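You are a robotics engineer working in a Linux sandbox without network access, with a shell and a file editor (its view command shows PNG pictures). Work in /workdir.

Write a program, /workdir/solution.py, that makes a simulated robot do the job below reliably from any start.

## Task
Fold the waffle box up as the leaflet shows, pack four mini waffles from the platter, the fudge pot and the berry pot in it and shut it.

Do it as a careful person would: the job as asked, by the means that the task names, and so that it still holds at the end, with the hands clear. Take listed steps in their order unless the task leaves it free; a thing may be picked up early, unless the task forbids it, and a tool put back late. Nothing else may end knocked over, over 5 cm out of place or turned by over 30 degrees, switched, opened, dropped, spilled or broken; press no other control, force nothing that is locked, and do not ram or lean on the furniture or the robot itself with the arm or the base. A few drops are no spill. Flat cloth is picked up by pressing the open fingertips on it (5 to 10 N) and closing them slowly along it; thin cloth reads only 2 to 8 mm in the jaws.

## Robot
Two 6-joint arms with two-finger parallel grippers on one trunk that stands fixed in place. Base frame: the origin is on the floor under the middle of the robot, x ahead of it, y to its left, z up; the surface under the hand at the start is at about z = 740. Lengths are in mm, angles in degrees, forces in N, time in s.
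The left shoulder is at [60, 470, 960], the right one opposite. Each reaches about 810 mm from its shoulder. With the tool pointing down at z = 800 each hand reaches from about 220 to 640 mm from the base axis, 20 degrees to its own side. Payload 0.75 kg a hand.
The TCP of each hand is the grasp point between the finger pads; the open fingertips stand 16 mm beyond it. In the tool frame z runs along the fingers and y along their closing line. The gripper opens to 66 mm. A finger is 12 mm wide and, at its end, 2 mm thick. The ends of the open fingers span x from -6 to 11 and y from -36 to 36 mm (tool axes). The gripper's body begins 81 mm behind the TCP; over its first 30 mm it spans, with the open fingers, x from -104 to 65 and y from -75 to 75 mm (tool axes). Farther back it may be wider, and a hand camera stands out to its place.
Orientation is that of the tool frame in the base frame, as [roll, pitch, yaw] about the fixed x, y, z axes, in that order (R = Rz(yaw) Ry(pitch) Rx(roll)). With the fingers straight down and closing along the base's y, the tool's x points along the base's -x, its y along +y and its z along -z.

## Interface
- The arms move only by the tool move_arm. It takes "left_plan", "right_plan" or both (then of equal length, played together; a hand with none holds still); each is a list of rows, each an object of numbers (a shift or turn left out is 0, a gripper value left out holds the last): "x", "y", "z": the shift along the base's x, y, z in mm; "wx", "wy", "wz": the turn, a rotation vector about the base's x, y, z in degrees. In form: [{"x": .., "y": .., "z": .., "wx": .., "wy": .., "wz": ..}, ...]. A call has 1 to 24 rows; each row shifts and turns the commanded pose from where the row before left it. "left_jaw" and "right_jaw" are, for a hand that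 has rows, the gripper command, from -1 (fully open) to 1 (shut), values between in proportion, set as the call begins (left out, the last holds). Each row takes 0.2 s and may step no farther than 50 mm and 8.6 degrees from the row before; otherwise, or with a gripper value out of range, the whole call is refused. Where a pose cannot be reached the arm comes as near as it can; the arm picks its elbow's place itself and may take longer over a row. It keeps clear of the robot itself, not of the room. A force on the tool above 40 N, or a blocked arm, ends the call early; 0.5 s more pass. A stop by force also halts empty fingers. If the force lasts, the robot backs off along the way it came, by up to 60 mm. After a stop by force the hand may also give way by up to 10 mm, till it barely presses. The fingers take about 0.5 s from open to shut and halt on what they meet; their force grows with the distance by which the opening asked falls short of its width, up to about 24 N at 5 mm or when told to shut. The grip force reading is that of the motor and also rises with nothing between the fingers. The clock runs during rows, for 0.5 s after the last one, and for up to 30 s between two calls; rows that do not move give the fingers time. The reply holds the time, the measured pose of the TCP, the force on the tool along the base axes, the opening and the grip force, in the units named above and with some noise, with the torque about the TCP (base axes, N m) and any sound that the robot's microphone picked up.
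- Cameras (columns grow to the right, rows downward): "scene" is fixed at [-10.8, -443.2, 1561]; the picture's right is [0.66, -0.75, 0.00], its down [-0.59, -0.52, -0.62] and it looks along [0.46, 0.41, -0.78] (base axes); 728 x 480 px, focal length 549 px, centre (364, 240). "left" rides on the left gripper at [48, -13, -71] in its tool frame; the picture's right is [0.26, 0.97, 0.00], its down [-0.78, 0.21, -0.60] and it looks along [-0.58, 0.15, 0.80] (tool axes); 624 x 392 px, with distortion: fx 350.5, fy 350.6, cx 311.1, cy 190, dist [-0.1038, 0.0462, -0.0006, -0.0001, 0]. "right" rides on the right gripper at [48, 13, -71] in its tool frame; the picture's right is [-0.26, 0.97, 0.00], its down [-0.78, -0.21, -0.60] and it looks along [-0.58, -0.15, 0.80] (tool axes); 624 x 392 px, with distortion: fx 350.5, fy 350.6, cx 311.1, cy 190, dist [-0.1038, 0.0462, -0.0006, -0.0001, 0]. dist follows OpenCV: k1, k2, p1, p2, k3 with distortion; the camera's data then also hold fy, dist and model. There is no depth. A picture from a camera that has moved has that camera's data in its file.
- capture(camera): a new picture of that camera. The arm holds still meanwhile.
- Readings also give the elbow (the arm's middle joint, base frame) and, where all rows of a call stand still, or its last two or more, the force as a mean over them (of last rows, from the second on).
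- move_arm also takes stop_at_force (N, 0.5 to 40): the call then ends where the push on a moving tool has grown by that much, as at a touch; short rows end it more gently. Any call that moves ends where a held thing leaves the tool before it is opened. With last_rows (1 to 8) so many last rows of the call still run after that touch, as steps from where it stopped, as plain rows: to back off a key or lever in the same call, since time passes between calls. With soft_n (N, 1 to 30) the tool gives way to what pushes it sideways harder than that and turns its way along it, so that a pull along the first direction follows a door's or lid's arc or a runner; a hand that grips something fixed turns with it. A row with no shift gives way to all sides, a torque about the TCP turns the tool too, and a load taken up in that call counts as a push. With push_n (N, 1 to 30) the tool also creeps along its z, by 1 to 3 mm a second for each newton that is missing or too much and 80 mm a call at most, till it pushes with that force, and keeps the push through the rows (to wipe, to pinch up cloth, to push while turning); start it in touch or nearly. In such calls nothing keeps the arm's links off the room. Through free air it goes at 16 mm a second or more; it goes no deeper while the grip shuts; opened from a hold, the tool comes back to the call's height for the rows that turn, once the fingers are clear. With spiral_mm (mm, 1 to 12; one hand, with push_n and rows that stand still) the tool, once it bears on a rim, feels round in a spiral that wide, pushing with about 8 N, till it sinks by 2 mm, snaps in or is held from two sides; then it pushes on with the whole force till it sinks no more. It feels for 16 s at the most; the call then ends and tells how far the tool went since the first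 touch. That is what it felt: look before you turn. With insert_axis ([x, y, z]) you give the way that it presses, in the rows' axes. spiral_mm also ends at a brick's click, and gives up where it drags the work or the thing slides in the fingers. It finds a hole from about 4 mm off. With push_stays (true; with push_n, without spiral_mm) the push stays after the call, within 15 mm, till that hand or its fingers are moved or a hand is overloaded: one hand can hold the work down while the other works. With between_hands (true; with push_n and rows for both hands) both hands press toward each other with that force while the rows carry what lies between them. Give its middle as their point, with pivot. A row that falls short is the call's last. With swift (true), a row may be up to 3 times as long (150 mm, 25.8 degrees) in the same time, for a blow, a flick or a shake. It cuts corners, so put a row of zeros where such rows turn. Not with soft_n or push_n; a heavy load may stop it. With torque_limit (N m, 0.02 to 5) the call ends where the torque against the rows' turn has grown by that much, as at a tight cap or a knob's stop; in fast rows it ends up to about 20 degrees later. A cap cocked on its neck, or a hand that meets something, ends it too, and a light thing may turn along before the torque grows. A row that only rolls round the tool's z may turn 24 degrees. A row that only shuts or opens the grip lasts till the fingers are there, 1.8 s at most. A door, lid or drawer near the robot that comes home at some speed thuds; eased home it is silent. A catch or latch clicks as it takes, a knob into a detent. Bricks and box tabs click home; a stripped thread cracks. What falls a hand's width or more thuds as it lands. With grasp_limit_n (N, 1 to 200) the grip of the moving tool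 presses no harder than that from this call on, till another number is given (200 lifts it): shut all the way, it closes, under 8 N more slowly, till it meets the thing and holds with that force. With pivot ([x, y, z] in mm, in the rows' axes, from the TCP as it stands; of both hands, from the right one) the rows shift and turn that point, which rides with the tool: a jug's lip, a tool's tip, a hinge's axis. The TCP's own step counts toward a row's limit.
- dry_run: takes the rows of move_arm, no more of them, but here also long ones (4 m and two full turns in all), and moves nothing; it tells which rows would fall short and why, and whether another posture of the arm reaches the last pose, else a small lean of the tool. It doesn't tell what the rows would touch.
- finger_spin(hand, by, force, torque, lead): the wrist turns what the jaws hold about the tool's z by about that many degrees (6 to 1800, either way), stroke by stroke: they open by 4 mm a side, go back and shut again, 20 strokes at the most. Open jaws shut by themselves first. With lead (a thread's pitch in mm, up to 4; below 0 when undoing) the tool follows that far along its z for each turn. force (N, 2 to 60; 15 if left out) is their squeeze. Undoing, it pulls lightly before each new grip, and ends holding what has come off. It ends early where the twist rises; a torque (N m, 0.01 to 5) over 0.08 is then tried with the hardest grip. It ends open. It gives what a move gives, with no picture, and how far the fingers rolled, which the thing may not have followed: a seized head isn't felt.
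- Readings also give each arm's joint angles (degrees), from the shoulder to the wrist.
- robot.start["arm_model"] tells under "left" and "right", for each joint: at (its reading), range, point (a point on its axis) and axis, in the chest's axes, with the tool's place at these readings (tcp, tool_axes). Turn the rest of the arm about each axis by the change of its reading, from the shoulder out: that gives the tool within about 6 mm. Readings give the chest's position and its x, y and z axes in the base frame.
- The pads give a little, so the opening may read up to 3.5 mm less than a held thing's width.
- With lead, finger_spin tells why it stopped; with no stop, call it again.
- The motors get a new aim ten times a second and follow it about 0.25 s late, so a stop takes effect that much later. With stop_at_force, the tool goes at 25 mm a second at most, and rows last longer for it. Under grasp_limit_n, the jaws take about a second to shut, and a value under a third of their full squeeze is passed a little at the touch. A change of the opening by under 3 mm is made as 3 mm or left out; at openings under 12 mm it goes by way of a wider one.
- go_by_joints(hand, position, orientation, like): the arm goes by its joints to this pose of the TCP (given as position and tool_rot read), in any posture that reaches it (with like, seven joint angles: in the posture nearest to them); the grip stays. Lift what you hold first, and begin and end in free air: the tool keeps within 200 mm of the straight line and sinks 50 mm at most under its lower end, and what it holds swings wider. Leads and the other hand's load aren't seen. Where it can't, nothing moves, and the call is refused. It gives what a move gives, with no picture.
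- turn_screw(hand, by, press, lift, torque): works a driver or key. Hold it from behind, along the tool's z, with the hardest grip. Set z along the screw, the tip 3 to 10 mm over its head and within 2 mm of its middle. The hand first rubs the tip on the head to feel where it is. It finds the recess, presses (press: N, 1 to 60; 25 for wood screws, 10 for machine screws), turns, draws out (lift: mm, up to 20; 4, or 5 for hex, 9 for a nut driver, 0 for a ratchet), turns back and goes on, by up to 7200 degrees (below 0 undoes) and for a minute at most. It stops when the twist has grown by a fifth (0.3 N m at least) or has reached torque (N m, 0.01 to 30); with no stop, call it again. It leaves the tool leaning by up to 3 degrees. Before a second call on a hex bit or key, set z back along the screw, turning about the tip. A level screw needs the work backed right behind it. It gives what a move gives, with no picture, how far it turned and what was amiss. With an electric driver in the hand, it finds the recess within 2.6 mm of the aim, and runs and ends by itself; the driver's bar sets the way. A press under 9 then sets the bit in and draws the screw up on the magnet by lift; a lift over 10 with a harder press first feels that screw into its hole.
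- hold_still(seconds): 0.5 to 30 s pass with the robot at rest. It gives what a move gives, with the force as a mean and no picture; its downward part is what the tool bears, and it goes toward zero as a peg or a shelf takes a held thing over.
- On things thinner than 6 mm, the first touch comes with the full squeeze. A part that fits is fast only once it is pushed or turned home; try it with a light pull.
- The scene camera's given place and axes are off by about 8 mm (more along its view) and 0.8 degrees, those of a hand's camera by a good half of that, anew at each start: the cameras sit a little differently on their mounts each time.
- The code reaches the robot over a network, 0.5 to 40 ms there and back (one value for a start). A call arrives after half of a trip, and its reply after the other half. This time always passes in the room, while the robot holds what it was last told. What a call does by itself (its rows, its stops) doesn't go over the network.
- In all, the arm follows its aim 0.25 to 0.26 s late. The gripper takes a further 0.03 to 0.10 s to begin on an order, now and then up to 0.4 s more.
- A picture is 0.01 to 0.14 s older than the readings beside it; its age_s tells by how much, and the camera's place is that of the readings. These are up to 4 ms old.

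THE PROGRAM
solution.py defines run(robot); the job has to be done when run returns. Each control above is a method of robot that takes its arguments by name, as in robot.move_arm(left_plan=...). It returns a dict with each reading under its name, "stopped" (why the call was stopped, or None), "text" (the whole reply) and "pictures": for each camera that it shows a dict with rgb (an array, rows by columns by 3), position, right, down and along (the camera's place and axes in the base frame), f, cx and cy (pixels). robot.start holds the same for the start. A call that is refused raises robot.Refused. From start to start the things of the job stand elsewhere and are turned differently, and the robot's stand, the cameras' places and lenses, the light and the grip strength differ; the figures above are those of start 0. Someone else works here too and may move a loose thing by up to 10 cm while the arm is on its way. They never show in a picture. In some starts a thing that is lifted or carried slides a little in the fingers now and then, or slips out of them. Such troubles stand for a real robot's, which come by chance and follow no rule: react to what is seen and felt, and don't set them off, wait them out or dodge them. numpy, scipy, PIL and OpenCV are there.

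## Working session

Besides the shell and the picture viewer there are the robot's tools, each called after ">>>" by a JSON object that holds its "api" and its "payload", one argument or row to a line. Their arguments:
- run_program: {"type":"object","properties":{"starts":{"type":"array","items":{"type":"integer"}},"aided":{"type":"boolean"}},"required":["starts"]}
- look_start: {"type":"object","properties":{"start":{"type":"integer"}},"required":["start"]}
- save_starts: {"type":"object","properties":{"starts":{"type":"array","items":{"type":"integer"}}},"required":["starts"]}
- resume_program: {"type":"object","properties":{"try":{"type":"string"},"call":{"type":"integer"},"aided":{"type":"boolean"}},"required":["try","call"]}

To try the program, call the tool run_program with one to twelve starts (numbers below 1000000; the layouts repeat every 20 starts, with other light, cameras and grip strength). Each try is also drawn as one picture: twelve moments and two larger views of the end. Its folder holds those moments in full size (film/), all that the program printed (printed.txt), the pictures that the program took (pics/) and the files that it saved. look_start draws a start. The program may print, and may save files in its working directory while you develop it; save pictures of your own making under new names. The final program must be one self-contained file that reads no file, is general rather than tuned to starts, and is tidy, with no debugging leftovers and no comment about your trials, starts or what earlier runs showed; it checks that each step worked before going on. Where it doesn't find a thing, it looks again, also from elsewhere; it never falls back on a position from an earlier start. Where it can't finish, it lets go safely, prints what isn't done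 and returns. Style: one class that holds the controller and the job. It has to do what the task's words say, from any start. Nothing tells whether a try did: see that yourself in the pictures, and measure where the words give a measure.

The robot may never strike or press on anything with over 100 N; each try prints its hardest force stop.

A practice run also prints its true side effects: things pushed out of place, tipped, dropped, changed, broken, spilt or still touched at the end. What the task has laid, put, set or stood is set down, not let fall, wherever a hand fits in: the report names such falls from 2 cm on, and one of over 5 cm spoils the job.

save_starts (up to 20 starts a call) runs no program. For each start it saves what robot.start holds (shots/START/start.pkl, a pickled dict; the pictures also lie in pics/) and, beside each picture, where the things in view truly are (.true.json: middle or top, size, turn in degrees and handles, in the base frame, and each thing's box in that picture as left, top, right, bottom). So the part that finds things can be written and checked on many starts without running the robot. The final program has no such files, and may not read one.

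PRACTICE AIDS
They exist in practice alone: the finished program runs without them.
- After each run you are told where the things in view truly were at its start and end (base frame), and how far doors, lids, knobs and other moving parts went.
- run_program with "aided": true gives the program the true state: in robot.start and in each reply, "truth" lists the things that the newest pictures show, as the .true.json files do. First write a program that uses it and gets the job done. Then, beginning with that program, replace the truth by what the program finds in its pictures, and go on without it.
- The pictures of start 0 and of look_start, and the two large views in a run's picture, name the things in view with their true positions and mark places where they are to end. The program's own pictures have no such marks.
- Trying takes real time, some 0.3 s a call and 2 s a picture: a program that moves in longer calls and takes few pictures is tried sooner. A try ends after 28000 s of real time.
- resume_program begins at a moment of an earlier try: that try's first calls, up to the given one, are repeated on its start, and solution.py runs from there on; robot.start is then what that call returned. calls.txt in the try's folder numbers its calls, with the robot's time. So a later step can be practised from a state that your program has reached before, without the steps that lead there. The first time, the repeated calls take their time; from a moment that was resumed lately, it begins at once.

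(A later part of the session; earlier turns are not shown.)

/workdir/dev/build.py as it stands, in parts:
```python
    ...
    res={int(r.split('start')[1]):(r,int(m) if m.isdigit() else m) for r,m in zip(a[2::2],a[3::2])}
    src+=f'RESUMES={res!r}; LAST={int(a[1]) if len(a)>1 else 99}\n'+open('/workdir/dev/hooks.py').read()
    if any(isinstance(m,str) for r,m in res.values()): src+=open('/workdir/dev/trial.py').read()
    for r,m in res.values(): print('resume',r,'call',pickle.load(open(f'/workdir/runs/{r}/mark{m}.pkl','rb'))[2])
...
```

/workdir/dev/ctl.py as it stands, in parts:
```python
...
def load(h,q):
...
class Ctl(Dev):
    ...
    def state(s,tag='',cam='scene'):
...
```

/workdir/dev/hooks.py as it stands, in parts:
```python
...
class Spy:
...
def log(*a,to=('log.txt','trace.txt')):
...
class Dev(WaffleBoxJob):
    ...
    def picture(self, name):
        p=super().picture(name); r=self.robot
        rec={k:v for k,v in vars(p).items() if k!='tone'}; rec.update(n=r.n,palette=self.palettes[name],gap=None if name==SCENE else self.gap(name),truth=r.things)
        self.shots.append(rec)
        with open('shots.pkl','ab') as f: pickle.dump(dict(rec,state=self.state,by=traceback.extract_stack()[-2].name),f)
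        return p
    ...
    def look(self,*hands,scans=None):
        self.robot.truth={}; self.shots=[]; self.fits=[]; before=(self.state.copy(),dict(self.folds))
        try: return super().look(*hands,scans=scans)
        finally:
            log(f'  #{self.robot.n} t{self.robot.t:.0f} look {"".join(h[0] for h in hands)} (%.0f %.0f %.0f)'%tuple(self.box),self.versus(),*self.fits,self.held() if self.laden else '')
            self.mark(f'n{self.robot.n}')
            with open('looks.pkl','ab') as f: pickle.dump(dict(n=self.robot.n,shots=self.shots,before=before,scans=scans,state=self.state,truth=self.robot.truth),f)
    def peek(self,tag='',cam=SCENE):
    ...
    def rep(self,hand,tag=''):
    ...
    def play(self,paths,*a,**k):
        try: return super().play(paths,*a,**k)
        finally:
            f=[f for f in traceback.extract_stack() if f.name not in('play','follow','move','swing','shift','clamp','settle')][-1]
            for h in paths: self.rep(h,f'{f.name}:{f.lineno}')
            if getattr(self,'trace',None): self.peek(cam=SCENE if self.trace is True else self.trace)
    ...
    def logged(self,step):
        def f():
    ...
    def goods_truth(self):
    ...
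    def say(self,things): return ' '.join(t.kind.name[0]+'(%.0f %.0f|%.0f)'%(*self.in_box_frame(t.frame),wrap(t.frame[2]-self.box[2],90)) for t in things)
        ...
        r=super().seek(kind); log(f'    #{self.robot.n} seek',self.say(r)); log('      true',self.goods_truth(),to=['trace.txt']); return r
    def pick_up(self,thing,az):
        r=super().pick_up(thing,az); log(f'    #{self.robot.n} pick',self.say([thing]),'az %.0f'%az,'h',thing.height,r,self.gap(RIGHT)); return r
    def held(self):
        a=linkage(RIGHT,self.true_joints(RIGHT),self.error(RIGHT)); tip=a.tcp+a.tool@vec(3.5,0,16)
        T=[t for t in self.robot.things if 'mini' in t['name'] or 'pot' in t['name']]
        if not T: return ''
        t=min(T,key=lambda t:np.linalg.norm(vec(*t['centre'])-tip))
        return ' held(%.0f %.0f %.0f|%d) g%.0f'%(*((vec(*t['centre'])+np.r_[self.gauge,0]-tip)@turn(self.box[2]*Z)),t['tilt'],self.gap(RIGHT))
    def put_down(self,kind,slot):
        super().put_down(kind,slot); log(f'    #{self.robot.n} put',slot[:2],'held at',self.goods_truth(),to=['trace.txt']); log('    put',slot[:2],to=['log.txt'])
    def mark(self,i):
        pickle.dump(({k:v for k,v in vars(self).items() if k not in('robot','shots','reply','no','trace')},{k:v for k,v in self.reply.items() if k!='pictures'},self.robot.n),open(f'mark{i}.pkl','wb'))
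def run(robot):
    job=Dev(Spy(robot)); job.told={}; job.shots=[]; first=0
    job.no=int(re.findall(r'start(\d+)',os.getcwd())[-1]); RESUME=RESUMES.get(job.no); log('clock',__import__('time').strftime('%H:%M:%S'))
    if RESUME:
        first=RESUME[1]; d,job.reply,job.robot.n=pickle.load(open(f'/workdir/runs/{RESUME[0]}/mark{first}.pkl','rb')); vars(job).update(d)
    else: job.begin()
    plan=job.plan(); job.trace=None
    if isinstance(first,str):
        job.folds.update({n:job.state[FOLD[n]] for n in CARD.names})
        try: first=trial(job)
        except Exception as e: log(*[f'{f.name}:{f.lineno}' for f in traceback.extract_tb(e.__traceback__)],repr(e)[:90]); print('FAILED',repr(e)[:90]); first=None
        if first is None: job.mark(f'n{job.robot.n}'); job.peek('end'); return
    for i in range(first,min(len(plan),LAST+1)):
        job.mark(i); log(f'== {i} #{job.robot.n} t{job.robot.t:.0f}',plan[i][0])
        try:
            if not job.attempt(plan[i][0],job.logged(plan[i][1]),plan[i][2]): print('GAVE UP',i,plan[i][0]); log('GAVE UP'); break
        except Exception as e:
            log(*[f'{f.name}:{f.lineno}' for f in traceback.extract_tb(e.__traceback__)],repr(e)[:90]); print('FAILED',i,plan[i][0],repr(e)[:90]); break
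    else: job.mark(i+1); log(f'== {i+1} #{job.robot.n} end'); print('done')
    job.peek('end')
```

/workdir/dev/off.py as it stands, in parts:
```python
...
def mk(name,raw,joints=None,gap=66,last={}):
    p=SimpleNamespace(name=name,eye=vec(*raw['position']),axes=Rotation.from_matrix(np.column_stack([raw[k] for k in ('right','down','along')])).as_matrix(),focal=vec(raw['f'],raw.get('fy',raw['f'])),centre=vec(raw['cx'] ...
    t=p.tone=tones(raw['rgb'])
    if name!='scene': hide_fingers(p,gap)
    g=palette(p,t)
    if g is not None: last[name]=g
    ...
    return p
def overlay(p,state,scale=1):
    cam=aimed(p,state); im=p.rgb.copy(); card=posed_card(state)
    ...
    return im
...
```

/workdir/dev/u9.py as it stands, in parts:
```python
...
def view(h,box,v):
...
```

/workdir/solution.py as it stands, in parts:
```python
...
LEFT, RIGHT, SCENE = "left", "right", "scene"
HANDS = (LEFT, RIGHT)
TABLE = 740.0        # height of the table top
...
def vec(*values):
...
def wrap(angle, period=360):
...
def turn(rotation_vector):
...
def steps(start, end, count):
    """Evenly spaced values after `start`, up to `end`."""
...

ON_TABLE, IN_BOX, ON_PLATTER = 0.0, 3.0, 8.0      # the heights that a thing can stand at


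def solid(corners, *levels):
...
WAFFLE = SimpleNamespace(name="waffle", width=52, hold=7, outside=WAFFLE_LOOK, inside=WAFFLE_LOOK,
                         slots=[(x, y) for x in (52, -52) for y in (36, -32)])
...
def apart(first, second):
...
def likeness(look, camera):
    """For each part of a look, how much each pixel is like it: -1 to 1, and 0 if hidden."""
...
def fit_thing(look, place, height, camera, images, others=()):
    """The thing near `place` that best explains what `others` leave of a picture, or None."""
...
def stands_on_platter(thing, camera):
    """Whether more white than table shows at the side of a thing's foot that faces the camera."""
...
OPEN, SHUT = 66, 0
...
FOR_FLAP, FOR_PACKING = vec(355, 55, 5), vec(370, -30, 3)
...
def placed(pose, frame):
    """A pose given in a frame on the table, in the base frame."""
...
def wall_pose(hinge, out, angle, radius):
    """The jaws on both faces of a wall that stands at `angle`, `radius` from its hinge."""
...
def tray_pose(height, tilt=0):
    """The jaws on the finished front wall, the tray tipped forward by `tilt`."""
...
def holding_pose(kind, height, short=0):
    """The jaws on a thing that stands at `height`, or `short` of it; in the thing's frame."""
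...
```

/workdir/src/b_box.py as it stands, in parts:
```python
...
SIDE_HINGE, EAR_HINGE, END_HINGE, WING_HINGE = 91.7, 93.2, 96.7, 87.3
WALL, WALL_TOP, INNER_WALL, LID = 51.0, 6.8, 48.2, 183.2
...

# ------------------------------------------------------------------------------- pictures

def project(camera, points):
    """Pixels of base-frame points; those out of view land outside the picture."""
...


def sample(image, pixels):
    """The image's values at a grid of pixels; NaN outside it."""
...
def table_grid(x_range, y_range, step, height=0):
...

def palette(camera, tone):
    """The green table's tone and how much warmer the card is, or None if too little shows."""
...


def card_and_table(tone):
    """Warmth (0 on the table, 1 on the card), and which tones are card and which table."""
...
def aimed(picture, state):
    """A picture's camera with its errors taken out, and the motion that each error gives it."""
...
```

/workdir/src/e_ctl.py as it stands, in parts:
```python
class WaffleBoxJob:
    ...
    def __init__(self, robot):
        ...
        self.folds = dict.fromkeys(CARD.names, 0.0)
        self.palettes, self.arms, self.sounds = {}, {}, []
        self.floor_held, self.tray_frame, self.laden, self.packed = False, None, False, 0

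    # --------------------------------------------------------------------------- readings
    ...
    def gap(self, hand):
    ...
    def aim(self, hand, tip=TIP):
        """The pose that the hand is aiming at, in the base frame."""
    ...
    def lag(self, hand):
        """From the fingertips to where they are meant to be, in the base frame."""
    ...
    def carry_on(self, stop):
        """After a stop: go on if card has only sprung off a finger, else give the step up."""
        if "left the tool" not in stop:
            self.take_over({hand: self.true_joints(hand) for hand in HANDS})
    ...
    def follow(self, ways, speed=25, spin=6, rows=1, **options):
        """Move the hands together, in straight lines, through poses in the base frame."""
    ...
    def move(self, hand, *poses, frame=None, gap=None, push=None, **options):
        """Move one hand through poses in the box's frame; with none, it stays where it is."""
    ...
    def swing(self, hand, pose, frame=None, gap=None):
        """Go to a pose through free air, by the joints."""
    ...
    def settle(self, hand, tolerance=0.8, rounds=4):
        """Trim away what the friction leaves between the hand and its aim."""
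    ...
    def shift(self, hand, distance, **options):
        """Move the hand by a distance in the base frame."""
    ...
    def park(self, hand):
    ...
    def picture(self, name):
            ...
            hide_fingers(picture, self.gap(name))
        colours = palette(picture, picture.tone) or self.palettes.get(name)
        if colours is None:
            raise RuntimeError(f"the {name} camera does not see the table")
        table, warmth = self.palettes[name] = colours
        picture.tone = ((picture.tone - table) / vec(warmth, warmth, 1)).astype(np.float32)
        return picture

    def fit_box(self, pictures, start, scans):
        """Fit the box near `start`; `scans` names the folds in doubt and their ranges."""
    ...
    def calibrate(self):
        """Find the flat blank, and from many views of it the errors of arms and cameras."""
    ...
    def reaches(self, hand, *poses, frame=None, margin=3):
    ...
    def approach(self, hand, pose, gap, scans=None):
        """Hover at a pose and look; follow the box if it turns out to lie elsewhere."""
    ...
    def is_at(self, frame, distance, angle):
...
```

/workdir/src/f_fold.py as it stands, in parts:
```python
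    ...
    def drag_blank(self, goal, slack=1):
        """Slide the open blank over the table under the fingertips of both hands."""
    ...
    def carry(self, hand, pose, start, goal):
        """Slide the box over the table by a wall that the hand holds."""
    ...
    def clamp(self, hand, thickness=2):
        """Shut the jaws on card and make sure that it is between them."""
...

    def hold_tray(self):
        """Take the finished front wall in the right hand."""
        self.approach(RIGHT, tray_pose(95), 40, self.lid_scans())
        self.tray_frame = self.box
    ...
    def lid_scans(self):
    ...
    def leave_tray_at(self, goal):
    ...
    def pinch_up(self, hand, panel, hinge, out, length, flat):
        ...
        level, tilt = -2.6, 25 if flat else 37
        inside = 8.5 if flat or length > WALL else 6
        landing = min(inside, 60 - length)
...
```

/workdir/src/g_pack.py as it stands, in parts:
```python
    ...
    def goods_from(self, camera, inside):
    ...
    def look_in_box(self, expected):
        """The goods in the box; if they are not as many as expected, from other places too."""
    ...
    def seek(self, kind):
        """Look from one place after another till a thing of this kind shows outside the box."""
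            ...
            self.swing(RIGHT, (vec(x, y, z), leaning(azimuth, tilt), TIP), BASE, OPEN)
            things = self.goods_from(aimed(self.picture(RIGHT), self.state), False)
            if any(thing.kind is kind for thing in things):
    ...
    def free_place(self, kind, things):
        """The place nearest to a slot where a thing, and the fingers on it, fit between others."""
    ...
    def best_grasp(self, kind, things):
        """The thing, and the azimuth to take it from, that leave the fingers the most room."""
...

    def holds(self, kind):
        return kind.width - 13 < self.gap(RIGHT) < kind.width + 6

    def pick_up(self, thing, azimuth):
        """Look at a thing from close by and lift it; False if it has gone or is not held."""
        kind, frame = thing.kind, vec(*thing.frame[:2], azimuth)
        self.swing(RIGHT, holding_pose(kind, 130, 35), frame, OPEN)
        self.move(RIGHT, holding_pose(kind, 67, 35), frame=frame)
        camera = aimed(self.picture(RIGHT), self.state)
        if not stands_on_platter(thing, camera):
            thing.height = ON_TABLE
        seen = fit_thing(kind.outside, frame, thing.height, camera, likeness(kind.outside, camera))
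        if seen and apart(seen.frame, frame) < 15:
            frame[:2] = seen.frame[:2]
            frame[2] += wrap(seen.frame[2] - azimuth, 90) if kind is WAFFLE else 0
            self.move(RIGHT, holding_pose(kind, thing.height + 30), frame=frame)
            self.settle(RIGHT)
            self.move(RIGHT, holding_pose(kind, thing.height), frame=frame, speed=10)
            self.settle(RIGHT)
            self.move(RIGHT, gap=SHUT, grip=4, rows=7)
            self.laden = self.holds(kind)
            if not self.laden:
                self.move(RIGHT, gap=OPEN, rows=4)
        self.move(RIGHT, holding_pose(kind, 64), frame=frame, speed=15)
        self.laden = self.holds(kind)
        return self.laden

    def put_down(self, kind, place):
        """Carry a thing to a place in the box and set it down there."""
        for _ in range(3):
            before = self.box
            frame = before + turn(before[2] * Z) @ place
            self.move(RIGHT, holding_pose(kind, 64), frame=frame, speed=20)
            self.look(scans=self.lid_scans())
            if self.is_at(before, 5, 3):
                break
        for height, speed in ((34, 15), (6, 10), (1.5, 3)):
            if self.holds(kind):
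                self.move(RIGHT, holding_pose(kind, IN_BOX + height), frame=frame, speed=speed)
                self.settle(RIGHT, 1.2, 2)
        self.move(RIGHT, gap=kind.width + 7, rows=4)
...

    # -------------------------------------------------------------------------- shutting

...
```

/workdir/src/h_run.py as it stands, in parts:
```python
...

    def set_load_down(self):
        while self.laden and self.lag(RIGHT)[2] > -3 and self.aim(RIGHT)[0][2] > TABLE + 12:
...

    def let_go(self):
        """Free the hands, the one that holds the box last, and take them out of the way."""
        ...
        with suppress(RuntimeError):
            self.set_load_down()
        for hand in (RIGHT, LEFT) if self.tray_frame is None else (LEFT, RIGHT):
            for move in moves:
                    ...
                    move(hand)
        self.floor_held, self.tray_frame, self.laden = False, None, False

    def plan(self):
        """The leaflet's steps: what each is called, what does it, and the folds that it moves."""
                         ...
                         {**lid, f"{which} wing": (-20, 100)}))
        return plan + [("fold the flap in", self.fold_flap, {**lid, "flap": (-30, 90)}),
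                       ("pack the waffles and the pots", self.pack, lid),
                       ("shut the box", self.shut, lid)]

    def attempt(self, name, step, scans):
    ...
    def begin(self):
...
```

```bash
cd /workdir && cp -r src /tmp/src_103 && python3 - <<'E'
def sub(p,old,new):
    s=open(p).read(); assert s.count(old)==1,(p,old,s.count(old)); open(p,'w').write(s.replace(old,new))
def between(p,a,b,new):
    s=open(p).read(); i=s.index(a); j=s.index(b,i); open(p,'w').write(s[:i]+new+s[j:])
between('src/b_box.py','def palette(','def card_and_table','''def palette(camera, last):
    """The green table's tone and how much warmer the card is; `last` stands in for what is hidden."""
    seen = sample(camera.tone, project(camera, table_grid((300, 700), (-520, 520), 4)))
    lit = seen[seen[..., 2] > 4.2]
    if len(lit) < 300 or (greenest := np.sort(lit[:, 0])[299]) > -0.05:
        return last
    table = np.median(lit[lit[:, 0] < greenest + 0.16], 0)
    warmth = (seen - table) @ (X - Y)
    card = warmth[(warmth > 0.27) & (warmth < 0.75)]
    return table, np.median(card) if len(card) > 300 else last[1]


''')
sub('src/e_ctl.py','''        colours = palette(picture, picture.tone) or self.palettes.get(name)
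        if colours is None:
            raise RuntimeError(f"the {name} camera does not see the table")
        table, warmth = self.palettes[name] = colours
''','''        table, warmth = self.palettes[name] = palette(picture, self.palettes[name])
''')
sub('src/e_ctl.py','''        self.palettes, self.arms, self.sounds = {}, {}, []
        self.floor_held, self.tray_frame, self.laden, self.packed = False, None, False, 0
''','''        self.palettes = dict.fromkeys((SCENE, *HANDS), USUAL_PALETTE)
        self.arms, self.sounds = {}, []
        self.floor_held, self.tray_frame, self.load, self.packed = False, None, None, None
''')
sub('src/b_box.py','''def project(camera, points):''','''USUAL_PALETTE = vec(-0.23, -0.11, 5.05), 0.45


def project(camera, points):''')
sub('src/b_box.py','''- pictures

USUAL''','''- pictures

USUAL''')
sub('src/e_ctl.py','''        if "left the tool" not in stop:''','''        if self.load or "left the tool" not in stop:''')
sub('src/c_goods.py','''ON_TABLE, IN_BOX, ON_PLATTER = 0.0, 3.0, 8.0      # the heights that a thing can stand at
''','''ON_TABLE, IN_BOX, ON_PLATTER = 0.0, 3.0, 8.0      # the heights that a thing can stand at
CARRIED = 80.0                                    # clears the walls even if the thing has slid
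''')
between('src/g_pack.py','    def holds(self, kind):','    # -------------------------------------------------------------------------- shutting','''    def holds(self, kind):
        return kind.width - 13 < self.gap(RIGHT) < kind.width + 6

    def check_load(self):
        if self.load and not self.holds(self.load.kind):
            raise RuntimeError(f"the {self.load.kind.name} is not in the jaws")

    def feel_down(self, pose, frame):
        """Lower the right hand step by step to a pose; returns how far above it a touch ends it."""
        place, axes, tip = placed(pose, frame)
        distance, trim, forces = self.aim(RIGHT, tip)[0][2] - place[2], np.zeros(3), []
        for above in steps(distance, 0, int(distance / 2) + 1):
            self.check_load()
            self.follow({RIGHT: [(place + trim + above * Z, axes, tip)] * 3})
            forces.append(self.reply["right_contact_force"][2])
            if len(forces) > 2 and forces[-1] > np.median(forces[:-1]) + 2:
                return above
            miss = (self.lag(RIGHT) - trim) * (X + Y)
            trim += 0.5 * miss * (np.linalg.norm(miss) > 0.8)
        return 0

    def sight(self, thing, camera, within):
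        """The frame to grasp a thing in, from a close view; it must not have moved much."""
        look, frame = thing.kind.outside, thing.frame
        seen = fit_thing(look, frame, thing.height, camera, likeness(look, camera))
        if not seen or apart(seen.frame, frame) > within:
            raise RuntimeError(f"the {thing.kind.name} is no longer where it was")
        skew = wrap(seen.frame[2] - frame[2], 90) if thing.kind is WAFFLE else 0
        return vec(*seen.frame[:2], frame[2] + skew)

    def pick_up(self, thing, azimuth):
        """Keep a thing in sight while the jaws come down around it, and lift it."""
        kind, thing.frame = thing.kind, vec(*thing.frame[:2], azimuth)
        self.swing(RIGHT, holding_pose(kind, 130, 35), thing.frame, OPEN)
        self.move(RIGHT, holding_pose(kind, 67, 35), frame=thing.frame)
        camera = self.view(RIGHT)
        if not stands_on_platter(thing, camera):
            thing.height = ON_TABLE
        thing.frame = self.sight(thing, camera, 15)
        self.move(RIGHT, holding_pose(kind, 55), holding_pose(kind, 42), frame=thing.frame)
        self.sight(thing, self.view(RIGHT), 6)
        if self.feel_down(holding_pose(kind, thing.height - 1), thing.frame) > 3:
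            raise RuntimeError(f"a finger meets something beside the {kind.name}")
        self.sight(thing, self.view(RIGHT), 8)
        self.move(RIGHT, gap=SHUT, grip=4, rows=7)
        self.load = thing
        self.check_load()
        self.move(RIGHT, holding_pose(kind, CARRIED), frame=thing.frame, speed=15)
        self.check_load()

    def lower_load(self, frame, height):
        """Lower the load from above a place till it stands; returns how far above `height`."""
        self.check_load()
        self.move(RIGHT, holding_pose(self.load.kind, height + 38), frame=frame, speed=15)
        return self.feel_down(holding_pose(self.load.kind, height - 4), frame) - 4

    def put_down(self, place):
        """Carry the load to a place in the box and set it down there."""
        kind, before = self.load.kind, self.box
        frame = before + turn(before[2] * Z) @ place
        self.move(RIGHT, holding_pose(kind, CARRIED), frame=frame, speed=20)
        self.look(scans=self.lid_scans())
        if not self.is_at(before, 6, 3):
            raise RuntimeError("the box has moved")
        if self.lower_load(frame, IN_BOX) > 13:
            raise RuntimeError(f"the {kind.name} meets something in the box")
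        self.load = None
        self.move(RIGHT, gap=kind.width + 7, rows=4)
        self.move(RIGHT, holding_pose(kind, 90), frame=frame, speed=15)

    def pack(self, count):
        """Put one more thing in the box, unless `count` are in it."""
        if self.packed is None:
            self.leave_tray_at(FOR_PACKING)
            self.packed = self.look_in_box(count - 1)
        if len(self.packed) < count:
            kind = next(kind for kind in GOODS
                        if sum(thing.kind is kind for thing in self.packed) < len(kind.slots))
            place = self.free_place(kind, self.packed)
            self.pick_up(*self.best_grasp(kind, self.seek(kind)))
            self.put_down(place)
            self.packed = self.look_in_box(count)
        if len(self.packed) < count:
            raise RuntimeError(f"only {len(self.packed)} things are in the box")

''')
sub('src/g_pack.py','self.goods_from(aimed(self.picture(RIGHT), self.state), False)','self.goods_from(self.view(RIGHT), False)')
sub('src/e_ctl.py','''    def fit_box(self, pictures''','''    def view(self, name):
        return aimed(self.picture(name), self.state)

    def fit_box(self, pictures''')
between('src/h_run.py','    def set_load_down(self):','    def let_go','''    def put_load_back(self):
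        thing = self.load
        if thing and self.holds(thing.kind):
            self.shift(RIGHT, (TABLE + CARRIED + thing.kind.hold - self.aim(RIGHT)[0][2]) * Z, speed=15)
            self.move(RIGHT, holding_pose(thing.kind, CARRIED), frame=thing.frame, speed=20)
            self.lower_load(thing.frame, thing.height)

''')
sub('src/h_run.py','''            self.set_load_down()
''','''            self.put_load_back()
        self.load = self.packed = None
''')
sub('src/h_run.py','self.floor_held, self.tray_frame, self.laden = False, None, False','self.floor_held, self.tray_frame = False, None')
sub('src/h_run.py','''        return plan + [("fold the flap in", self.fold_flap, {**lid, "flap": (-30, 90)}),
                       ("pack the waffles and the pots", self.pack, lid),
                       ("shut the box", self.shut, lid)]
''','''        plan.append(("fold the flap in", self.fold_flap, {**lid, "flap": (-30, 90)}))
        for count, kind in enumerate((kind for kind in GOODS for _ in kind.slots), 1):
            plan.append((f"pack a {kind.name}", partial(self.pack, count), lid))
        return plan + [("shut the box", self.shut, lid)]
''')
sub('src/f_fold.py','''    def hold_tray(self):
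        """Take the finished front wall in the right hand."""
''','''    def fetch_tray(self):
        """Pull the tray by its near side to where the right hand reaches it."""
        def pose(height):
            return wall_pose(-SIDE_HINGE * X, -X, 90, height)

        self.approach(LEFT, pose(100), 24, self.lid_scans())
        self.move(LEFT, pose(70))
        self.settle(LEFT)
        self.move(LEFT, pose(32))
        self.clamp(LEFT)
        self.carry(LEFT, pose(32.5), self.box, FOR_FLAP)
        self.move(LEFT, gap=24, rows=3)
        self.move(LEFT, pose(150))
        self.park(LEFT)

    def hold_tray(self):
        """Take the finished front wall in the right hand."""
        if not self.reaches(RIGHT, tray_pose(25), tray_pose(95)):
            self.fetch_tray()
''')
sub('src/f_fold.py','inside = 8.5 if flat or length > WALL else 6','inside = 8.5 if self.folds[panel] < 14 or length > WALL else 6')
# hooks
sub('dev/hooks.py',"if self.laden else ''","if self.load else ''")
between('dev/hooks.py','    def pick_up(self,thing,az):','    def held(self):','''    def pick_up(self,thing,az):
        super().pick_up(thing,az); log(f'    #{self.robot.n} pick',self.say([thing]),'az %.0f'%az,'h',thing.height,self.gap(RIGHT))
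    def sight(self,thing,camera,within):
        look=thing.kind.outside; seen=fit_thing(look,thing.frame,thing.height,camera,likeness(look,camera))
        log(f'    #{self.robot.n} sight',seen and (seen.frame-thing.frame)[:2],to=['trace.txt']); return super().sight(thing,camera,within)
    def feel_down(self,pose,frame):
        self.quiet=[]
        try: r=None; r=super().feel_down(pose,frame); return r
        finally: q=self.quiet; self.quiet=None; log(f'    #{self.robot.n} felt',r if r is None else '%.1f'%r,'F',*q); self.rep(RIGHT,'felt')
''')
between('dev/hooks.py','    def put_down(self,kind,slot):','    def mark(','''    def put_down(self,slot):
        if EXTRA.get((self.no,'put')) and not getattr(self,'faked',0): self.faked=1; self.state[0]+=8
        super().put_down(slot); log(f'    #{self.robot.n} put',slot[:2],'held at',self.goods_truth(),to=['trace.txt']); log('    put',slot[:2],to=['log.txt'])
''')
sub('dev/hooks.py',"            for h in paths: self.rep(h,f'{f.name}:{f.lineno}')","            if getattr(self,'quiet',None) is not None: self.quiet.append(self.reply['right_contact_force'][2])\n            else:\n                for h in paths: self.rep(h,f'{f.name}:{f.lineno}')")
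sub('dev/hooks.py',"        try:\n            if not job.attempt(","        try:\n            if (job.no,i) in EXTRA: log('EXTRA'); EXTRA[job.no,i](job)\n            if not job.attempt(")
sub('dev/hooks.py',"by=traceback.extract_stack()[-2].name","by=[f.name for f in traceback.extract_stack() if f.name not in('picture','view','<listcomp>')][-1]")
sub('dev/build.py',"    if any(isinstance","    src+=open('/workdir/dev/extra.py').read()\n    if any(isinstance")
between('dev/off.py','    g=palette(p,t)','def overlay',"    table,warm=palette(p,USUAL_PALETTE); p.tone=((t-table)/vec(warm,warm,1)).astype(np.float32); p.warm=warm\n    return p\n")
E
cat > dev/extra.py <<'E'
EXTRA={}
E
cat > dev/flat.py <<'E'

def run(robot):
    """packing practice on the flat blank"""
    job=Dev(Spy(robot)); job.told={}; job.shots=[]; job.no=int(re.findall(r'start(\d+)',os.getcwd())[-1]); job.trace=None
    EXTRA[job.no,'put']=job.no==0
    job.begin(); job.calibrate(); job.drag_blank(vec(365,25,3),2); job.park(LEFT)
    job.leave_tray_at=lambda goal:None; job.mark=lambda i:None
    for name,step,_ in job.plan()[13:19]:
        log('==',name)
        if not job.attempt(name,job.logged(step),{}): break
    job.peek('end')
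E
python3 dev/build.py dev && cat dev/flat.py >> solution.py && python3 -m pyflakes solution.py 2>/dev/null | head
```

```text
1852 lines
```

>>> {"api": "run_program", "payload": {
  "starts": [0,12,17,36],
  "aided": true
}}

```text
start 0: the program ran to its end; ended at 137 s after 93 calls; force stops 0; side effects: none; picture: runs/110_start0/film.png
truly, at the start (base frame, mm): waffle box middle [478.0, 57.0, 741.0], turned 1.0 degrees; mini waffle middle [482.0, -252.0, 758.0], turned -79.0 degrees; waffle box inside top [478.0, 59.0, 743.0], turned 1.0 degrees; mini waffle middle [417.0, -353.0, 758.0], turned -80.0 degrees; mini waffle middle [501.0, -334.0, 758.0], turned -74.0 degrees; mini waffle middle [398.0, -272.0, 758.0], turned -75.0 degrees; fudge pot middle [566.0, -233.0, 764.0], turned -68.0 degrees; berry pot middle [585.0, -315.0, 764.0], turned -88.0 degrees; waffle box left side middle [361.0, 55.0, 741.0], turned to 0.0 degrees (shut 90.0, open 0.0); waffle box left front ear middle [363.0, -67.0, 741.0], turned to -0.0 degrees (shut 90.0, open 0.0); waffle box left back ear middle [359.0, 177.0, 741.0], turned to 0.0 degrees (shut 90.0, open 0.0); waffle box front wall middle [480.0, -65.0, 741.0], turned to -0.0 degrees (shut 90.0, open 0.0); waffle box wall top middle [480.0, -94.0, 741.0], turned to -0.0 degrees (shut 90.0, open 0.0); waffle box back wall middle [476.0, 179.0, 741.0], turned to -0.0 degrees (shut 90.0, open 0.0); waffle box inner wall middle [481.0, -123.0, 741.0], turned to 0.0 degrees (shut 90.0, open 0.0); platter middle [490.0, -293.0, 744.0], turned -77.0 degrees
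truly, at the end (base frame, mm): waffle box middle [363.0, 24.0, 742.0], turned 1.0 degrees; mini waffle middle [482.0, -252.0, 758.0], turned -79.0 degrees; waffle box inside top [363.0, 26.0, 743.0], turned 1.0 degrees; mini waffle middle [417.0, -353.0, 758.0], turned -80.0 degrees; mini waffle middle [501.0, -334.0, 758.0], turned -74.0 degrees; mini waffle middle [398.0, -272.0, 758.0], turned -75.0 degrees; fudge pot middle [566.0, -233.0, 764.0], turned -68.0 degrees; berry pot middle [585.0, -315.0, 764.0], turned -88.0 degrees; waffle box lid flap middle [358.0, 376.0, 742.0], turned to 0.3 degrees (shut 90.0, open 0.0); waffle box lid middle [360.0, 263.0, 741.0], turned to 0.0 degrees (shut 90.0, open 0.0); waffle box left lid wing middle [252.0, 265.0, 742.0], turned to 0.2 degrees (shut 90.0, open 0.0); platter middle [490.0, -293.0, 744.0], turned -77.0 degrees; waffle box right lid wing middle [467.0, 269.0, 742.0], turned to 0.2 degrees (shut 90.0, open 0.0); waffle box inner wall middle [366.0, -155.0, 742.0], turned to 0.1 degrees (shut 90.0, open 0.0); waffle box back wall middle [361.0, 146.0, 742.0], turned to -0.0 degrees (shut 90.0, open 0.0); waffle box left back ear middle [244.0, 144.0, 742.0], turned to 0.0 degrees (shut 90.0, open 0.0)
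truly, parts that move: waffle box left side turns from 90 (shut) to 0 (open) degrees: 0 at the start, 0 to 0.1 on the way, 0.1 at the end; waffle box left front ear turns from 90 (shut) to 0 (open) degrees: -0 at the start, -0 to -0 on the way, 0 at the end; waffle box left back ear turns from 90 (shut) to 0 (open) degrees: 0 at the start, 0 to 0 on the way, 0 at the end; waffle box front wall turns from 90 (shut) to 0 (open) degrees: -0 at the start, -0 to -0 on the way, 0 at the end; waffle box wall top turns from 90 (shut) to 0 (open) degrees: -0 at the start, -0 to 0.2 on the way, 0.2 at the end; waffle box back wall turns from 90 (shut) to 0 (open) degrees: -0 at the start, -0 to -0 on the way, -0 at the end; waffle box inner wall turns from 90 (shut) to 0 (open) degrees: 0 at the start, 0 to 0.1 on the way, 0.1 at the end; waffle box left lid wing turns from 90 (shut) to 0 (open) degrees: 0 at the start, 0 to 0.2 on the way, 0.2 at the end
While trying to pack a waffle: a pose is beyond the right arm's reach.
While trying to pack a waffle: a pose is beyond the right arm's reach.
While trying to pack a waffle: a pose is beyond the right arm's reach.
While trying to pack a waffle: a pose is beyond the right arm's reach.

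start 12: the program ran to its end; ended at 157 s after 106 calls; force stops 0; side effects: none; picture: runs/110_start12/film.png
truly, at the start (base frame, mm): waffle box middle [449.0, 68.0, 741.0], turned -27.0 degrees; mini waffle middle [426.0, -326.0, 758.0], turned -93.0 degrees; waffle box inside top [449.0, 70.0, 743.0], turned -27.0 degrees; mini waffle middle [341.0, -316.0, 758.0], turned -99.0 degrees; mini waffle middle [350.0, -233.0, 758.0], turned -94.0 degrees; mini waffle middle [435.0, -242.0, 758.0], turned -98.0 degrees; fudge pot middle [521.0, -252.0, 764.0], turned -87.0 degrees; berry pot middle [512.0, -335.0, 764.0], turned -107.0 degrees; platter middle [430.0, -284.0, 744.0], turned -96.0 degrees; waffle box left front ear middle [288.0, 13.0, 741.0], turned to -0.0 degrees (shut 90.0, open 0.0); waffle box left side middle [345.0, 122.0, 741.0], turned to 0.0 degrees (shut 90.0, open 0.0); waffle box front wall middle [393.0, -41.0, 741.0], turned to -0.0 degrees (shut 90.0, open 0.0); waffle box wall top middle [379.0, -66.0, 741.0], turned to -0.0 degrees (shut 90.0, open 0.0); waffle box inner wall middle [366.0, -92.0, 741.0], turned to 0.0 degrees (shut 90.0, open 0.0); waffle box right front ear middle [496.0, -94.0, 741.0], turned to -0.0 degrees (shut 90.0, open 0.0); waffle box left back ear middle [400.0, 230.0, 741.0], turned to 0.0 degrees (shut 90.0, open 0.0)
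truly, at the end (base frame, mm): waffle box middle [371.0, 23.0, 742.0], turned 1.0 degrees; mini waffle middle [426.0, -326.0, 758.0], turned -93.0 degrees; waffle box inside top [371.0, 25.0, 743.0], turned 1.0 degrees; mini waffle middle [341.0, -316.0, 758.0], turned -99.0 degrees; mini waffle middle [350.0, -233.0, 758.0], turned -94.0 degrees; mini waffle middle [435.0, -242.0, 758.0], turned -98.0 degrees; fudge pot middle [521.0, -252.0, 764.0], turned -87.0 degrees; berry pot middle [512.0, -335.0, 764.0], turned -107.0 degrees; waffle box lid flap middle [367.0, 375.0, 742.0], turned to 0.4 degrees (shut 90.0, open 0.0); waffle box lid middle [368.0, 262.0, 741.0], turned to 0.0 degrees (shut 90.0, open 0.0); platter middle [430.0, -284.0, 744.0], turned -96.0 degrees; waffle box left lid wing middle [261.0, 265.0, 742.0], turned to 0.2 degrees (shut 90.0, open 0.0); waffle box right lid wing middle [475.0, 267.0, 742.0], turned to 0.2 degrees (shut 90.0, open 0.0); waffle box inner wall middle [373.0, -156.0, 742.0], turned to 0.0 degrees (shut 90.0, open 0.0); waffle box back wall middle [370.0, 146.0, 742.0], turned to -0.0 degrees (shut 90.0, open 0.0); waffle box left back ear middle [253.0, 144.0, 742.0], turned to 0.0 degrees (shut 90.0, open 0.0)
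truly, parts that move: waffle box left front ear turns from 90 (shut) to 0 (open) degrees: -0 at the start, -0 to -0 on the way, 0 at the end; waffle box left side turns from 90 (shut) to 0 (open) degrees: 0 at the start, 0 to 0.1 on the way, 0.1 at the end; waffle box front wall turns from 90 (shut) to 0 (open) degrees: -0 at the start, -0 to -0 on the way, 0 at the end; waffle box wall top turns from 90 (shut) to 0 (open) degrees: -0 at the start, -0 to 0.2 on the way, 0.2 at the end; waffle box inner wall turns from 90 (shut) to 0 (open) degrees: 0 at the start, 0 to 0 on the way, 0 at the end; waffle box right front ear turns from 90 (shut) to 0 (open) degrees: -0 at the start, -0 to -0 on the way, -0 at the end; waffle box left back ear turns from 90 (shut) to 0 (open) degrees: 0 at the start, 0 to 0 on the way, 0 at the end; waffle box left lid wing turns from 90 (shut) to 0 (open) degrees: 0 at the start, 0 to 0.2 on the way, 0.2 at the end
While trying to pack a waffle: a pose is beyond the right arm's reach.
While trying to pack a waffle: a pose is beyond the right arm's reach.
While trying to pack a waffle: a pose is beyond the right arm's reach.
While trying to pack a waffle: a pose is beyond the right arm's reach.

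start 17: the program ran to its end; ended at 140 s after 93 calls; force stops 0; side effects: none; picture: runs/110_start17/film.png
truly, at the start (base frame, mm): waffle box middle [410.0, 70.0, 741.0], turned 1.0 degrees; mini waffle middle [436.0, -335.0, 758.0], turned -104.0 degrees; waffle box inside top [410.0, 72.0, 743.0], turned 1.0 degrees; mini waffle middle [379.0, -229.0, 758.0], turned -105.0 degrees; mini waffle middle [461.0, -254.0, 758.0], turned -109.0 degrees; mini waffle middle [354.0, -309.0, 758.0], turned -110.0 degrees; fudge pot middle [543.0, -280.0, 764.0], turned -98.0 degrees; berry pot middle [518.0, -360.0, 764.0], turned -118.0 degrees; platter middle [448.0, -294.0, 744.0], turned -107.0 degrees; waffle box left front ear middle [295.0, -55.0, 741.0], turned to -0.0 degrees (shut 90.0, open 0.0); waffle box left side middle [293.0, 68.0, 741.0], turned to 0.0 degrees (shut 90.0, open 0.0); waffle box front wall middle [412.0, -52.0, 741.0], turned to -0.0 degrees (shut 90.0, open 0.0); waffle box wall top middle [413.0, -81.0, 741.0], turned to -0.0 degrees (shut 90.0, open 0.0); waffle box inner wall middle [413.0, -110.0, 741.0], turned to 0.0 degrees (shut 90.0, open 0.0); waffle box left back ear middle [291.0, 189.0, 741.0], turned to 0.0 degrees (shut 90.0, open 0.0); waffle box back wall middle [407.0, 192.0, 741.0], turned to -0.0 degrees (shut 90.0, open 0.0)
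truly, at the end (base frame, mm): waffle box middle [358.0, 23.0, 742.0], turned 2.0 degrees; mini waffle middle [436.0, -335.0, 758.0], turned -104.0 degrees; waffle box inside top [358.0, 25.0, 743.0], turned 2.0 degrees; mini waffle middle [379.0, -229.0, 758.0], turned -105.0 degrees; mini waffle middle [461.0, -254.0, 758.0], turned -109.0 degrees; mini waffle middle [354.0, -309.0, 758.0], turned -110.0 degrees; fudge pot middle [543.0, -280.0, 764.0], turned -98.0 degrees; berry pot middle [518.0, -360.0, 764.0], turned -118.0 degrees; waffle box lid flap middle [344.0, 374.0, 742.0], turned to 0.3 degrees (shut 90.0, open 0.0); waffle box lid middle [349.0, 262.0, 741.0], turned to 0.0 degrees (shut 90.0, open 0.0); platter middle [448.0, -294.0, 744.0], turned -107.0 degrees; waffle box left lid wing middle [242.0, 261.0, 742.0], turned to 0.1 degrees (shut 90.0, open 0.0); waffle box right lid wing middle [456.0, 270.0, 742.0], turned to 0.1 degrees (shut 90.0, open 0.0); waffle box inner wall middle [366.0, -157.0, 742.0], turned to 0.1 degrees (shut 90.0, open 0.0); waffle box back wall middle [353.0, 145.0, 742.0], turned to -0.0 degrees (shut 90.0, open 0.0); waffle box wall top middle [364.0, -128.0, 742.0], turned to 0.1 degrees (shut 90.0, open 0.0)
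truly, parts that move: waffle box left front ear turns from 90 (shut) to 0 (open) degrees: -0 at the start, -0 to 0.1 on the way, 0.1 at the end; waffle box left side turns from 90 (shut) to 0 (open) degrees: 0 at the start, 0 to 0 on the way, 0 at the end; waffle box front wall turns from 90 (shut) to 0 (open) degrees: -0 at the start, -0 to -0 on the way, 0 at the end; waffle box wall top turns from 90 (shut) to 0 (open) degrees: -0 at the start, -0 to 0.1 on the way, 0.1 at the end; waffle box inner wall turns from 90 (shut) to 0 (open) degrees: 0 at the start, 0 to 0.1 on the way, 0.1 at the end; waffle box left back ear turns from 90 (shut) to 0 (open) degrees: 0 at the start, 0 to 0 on the way, 0 at the end; waffle box back wall turns from 90 (shut) to 0 (open) degrees: -0 at the start, -0 to -0 on the way, -0 at the end; waffle box lid flap turns from 90 (shut) to 0 (open) degrees: 0 at the start, 0 to 0.3 on the way, 0.3 at the end
While trying to pack a waffle: a pose is beyond the right arm's reach.
While trying to pack a waffle: a pose is beyond the right arm's reach.
While trying to pack a waffle: a pose is beyond the right arm's reach.
While trying to pack a waffle: a pose is beyond the right arm's reach.

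start 36: the program ran to its end; ended at 142 s after 93 calls; force stops 0; side effects: none; picture: runs/110_start36/film.png
truly, at the start (base frame, mm): waffle box middle [414.0, 75.0, 741.0], turned -21.0 degrees; mini waffle middle [528.0, -243.0, 758.0], turned -101.0 degrees; waffle box inside top [415.0, 76.0, 743.0], turned -21.0 degrees; mini waffle middle [443.0, -230.0, 758.0], turned -97.0 degrees; mini waffle middle [431.0, -313.0, 758.0], turned -102.0 degrees; mini waffle middle [516.0, -326.0, 758.0], turned -96.0 degrees; fudge pot middle [613.0, -256.0, 764.0], turned -90.0 degrees; berry pot middle [601.0, -339.0, 764.0], turned -110.0 degrees; waffle box front wall middle [370.0, -39.0, 741.0], turned to -0.0 degrees (shut 90.0, open 0.0); waffle box wall top middle [359.0, -66.0, 741.0], turned to -0.0 degrees (shut 90.0, open 0.0); waffle box left front ear middle [261.0, 3.0, 741.0], turned to -0.0 degrees (shut 90.0, open 0.0); waffle box inner wall middle [349.0, -93.0, 741.0], turned to 0.0 degrees (shut 90.0, open 0.0); waffle box left side middle [305.0, 117.0, 741.0], turned to 0.0 degrees (shut 90.0, open 0.0); waffle box right front ear middle [479.0, -82.0, 741.0], turned to -0.0 degrees (shut 90.0, open 0.0); waffle box right side middle [523.0, 32.0, 741.0], turned to 0.0 degrees (shut 90.0, open 0.0); waffle box back wall middle [459.0, 188.0, 741.0], turned to -0.0 degrees (shut 90.0, open 0.0)
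truly, at the end (base frame, mm): waffle box middle [360.0, 21.0, 742.0], turned 0.0 degrees; mini waffle middle [528.0, -243.0, 758.0], turned -101.0 degrees; waffle box inside top [360.0, 23.0, 743.0], turned 0.0 degrees; mini waffle middle [443.0, -230.0, 758.0], turned -97.0 degrees; mini waffle middle [431.0, -313.0, 758.0], turned -102.0 degrees; mini waffle middle [516.0, -326.0, 758.0], turned -96.0 degrees; fudge pot middle [613.0, -256.0, 764.0], turned -90.0 degrees; berry pot middle [601.0, -339.0, 764.0], turned -110.0 degrees; waffle box lid flap middle [357.0, 373.0, 742.0], turned to 0.3 degrees (shut 90.0, open 0.0); waffle box lid middle [358.0, 261.0, 741.0], turned to 0.0 degrees (shut 90.0, open 0.0); waffle box left lid wing middle [251.0, 263.0, 742.0], turned to 0.2 degrees (shut 90.0, open 0.0); waffle box right lid wing middle [465.0, 265.0, 742.0], turned to 0.2 degrees (shut 90.0, open 0.0); platter middle [521.0, -285.0, 744.0], turned -99.0 degrees; waffle box inner wall middle [361.0, -158.0, 742.0], turned to 0.1 degrees (shut 90.0, open 0.0); waffle box back wall middle [359.0, 144.0, 742.0], turned to -0.0 degrees (shut 90.0, open 0.0); waffle box left back ear middle [242.0, 142.0, 742.0], turned to 0.0 degrees (shut 90.0, open 0.0)
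truly, parts that move: waffle box front wall turns from 90 (shut) to 0 (open) degrees: -0 at the start, -0 to -0 on the way, -0 at the end; waffle box wall top turns from 90 (shut) to 0 (open) degrees: -0 at the start, -0 to 0.2 on the way, 0.2 at the end; waffle box left front ear turns from 90 (shut) to 0 (open) degrees: -0 at the start, -0 to 0.1 on the way, 0.1 at the end; waffle box inner wall turns from 90 (shut) to 0 (open) degrees: 0 at the start, 0 to 0.1 on the way, 0.1 at the end; waffle box left side turns from 90 (shut) to 0 (open) degrees: 0 at the start, 0 to 0.1 on the way, 0.1 at the end; waffle box right front ear turns from 90 (shut) to 0 (open) degrees: -0 at the start, -0 to 0.1 on the way, 0.1 at the end; waffle box right side turns from 90 (shut) to 0 (open) degrees: 0 at the start, 0 to 0 on the way, 0 at the end; waffle box back wall turns from 90 (shut) to 0 (open) degrees: -0 at the start, -0 to -0 on the way, -0 at the end
While trying to pack a waffle: a pose is beyond the right arm's reach.
While trying to pack a waffle: a pose is beyond the right arm's reach.
While trying to pack a waffle: a pose is beyond the right arm's reach.
While trying to pack a waffle: a pose is beyond the right arm's reach.
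```

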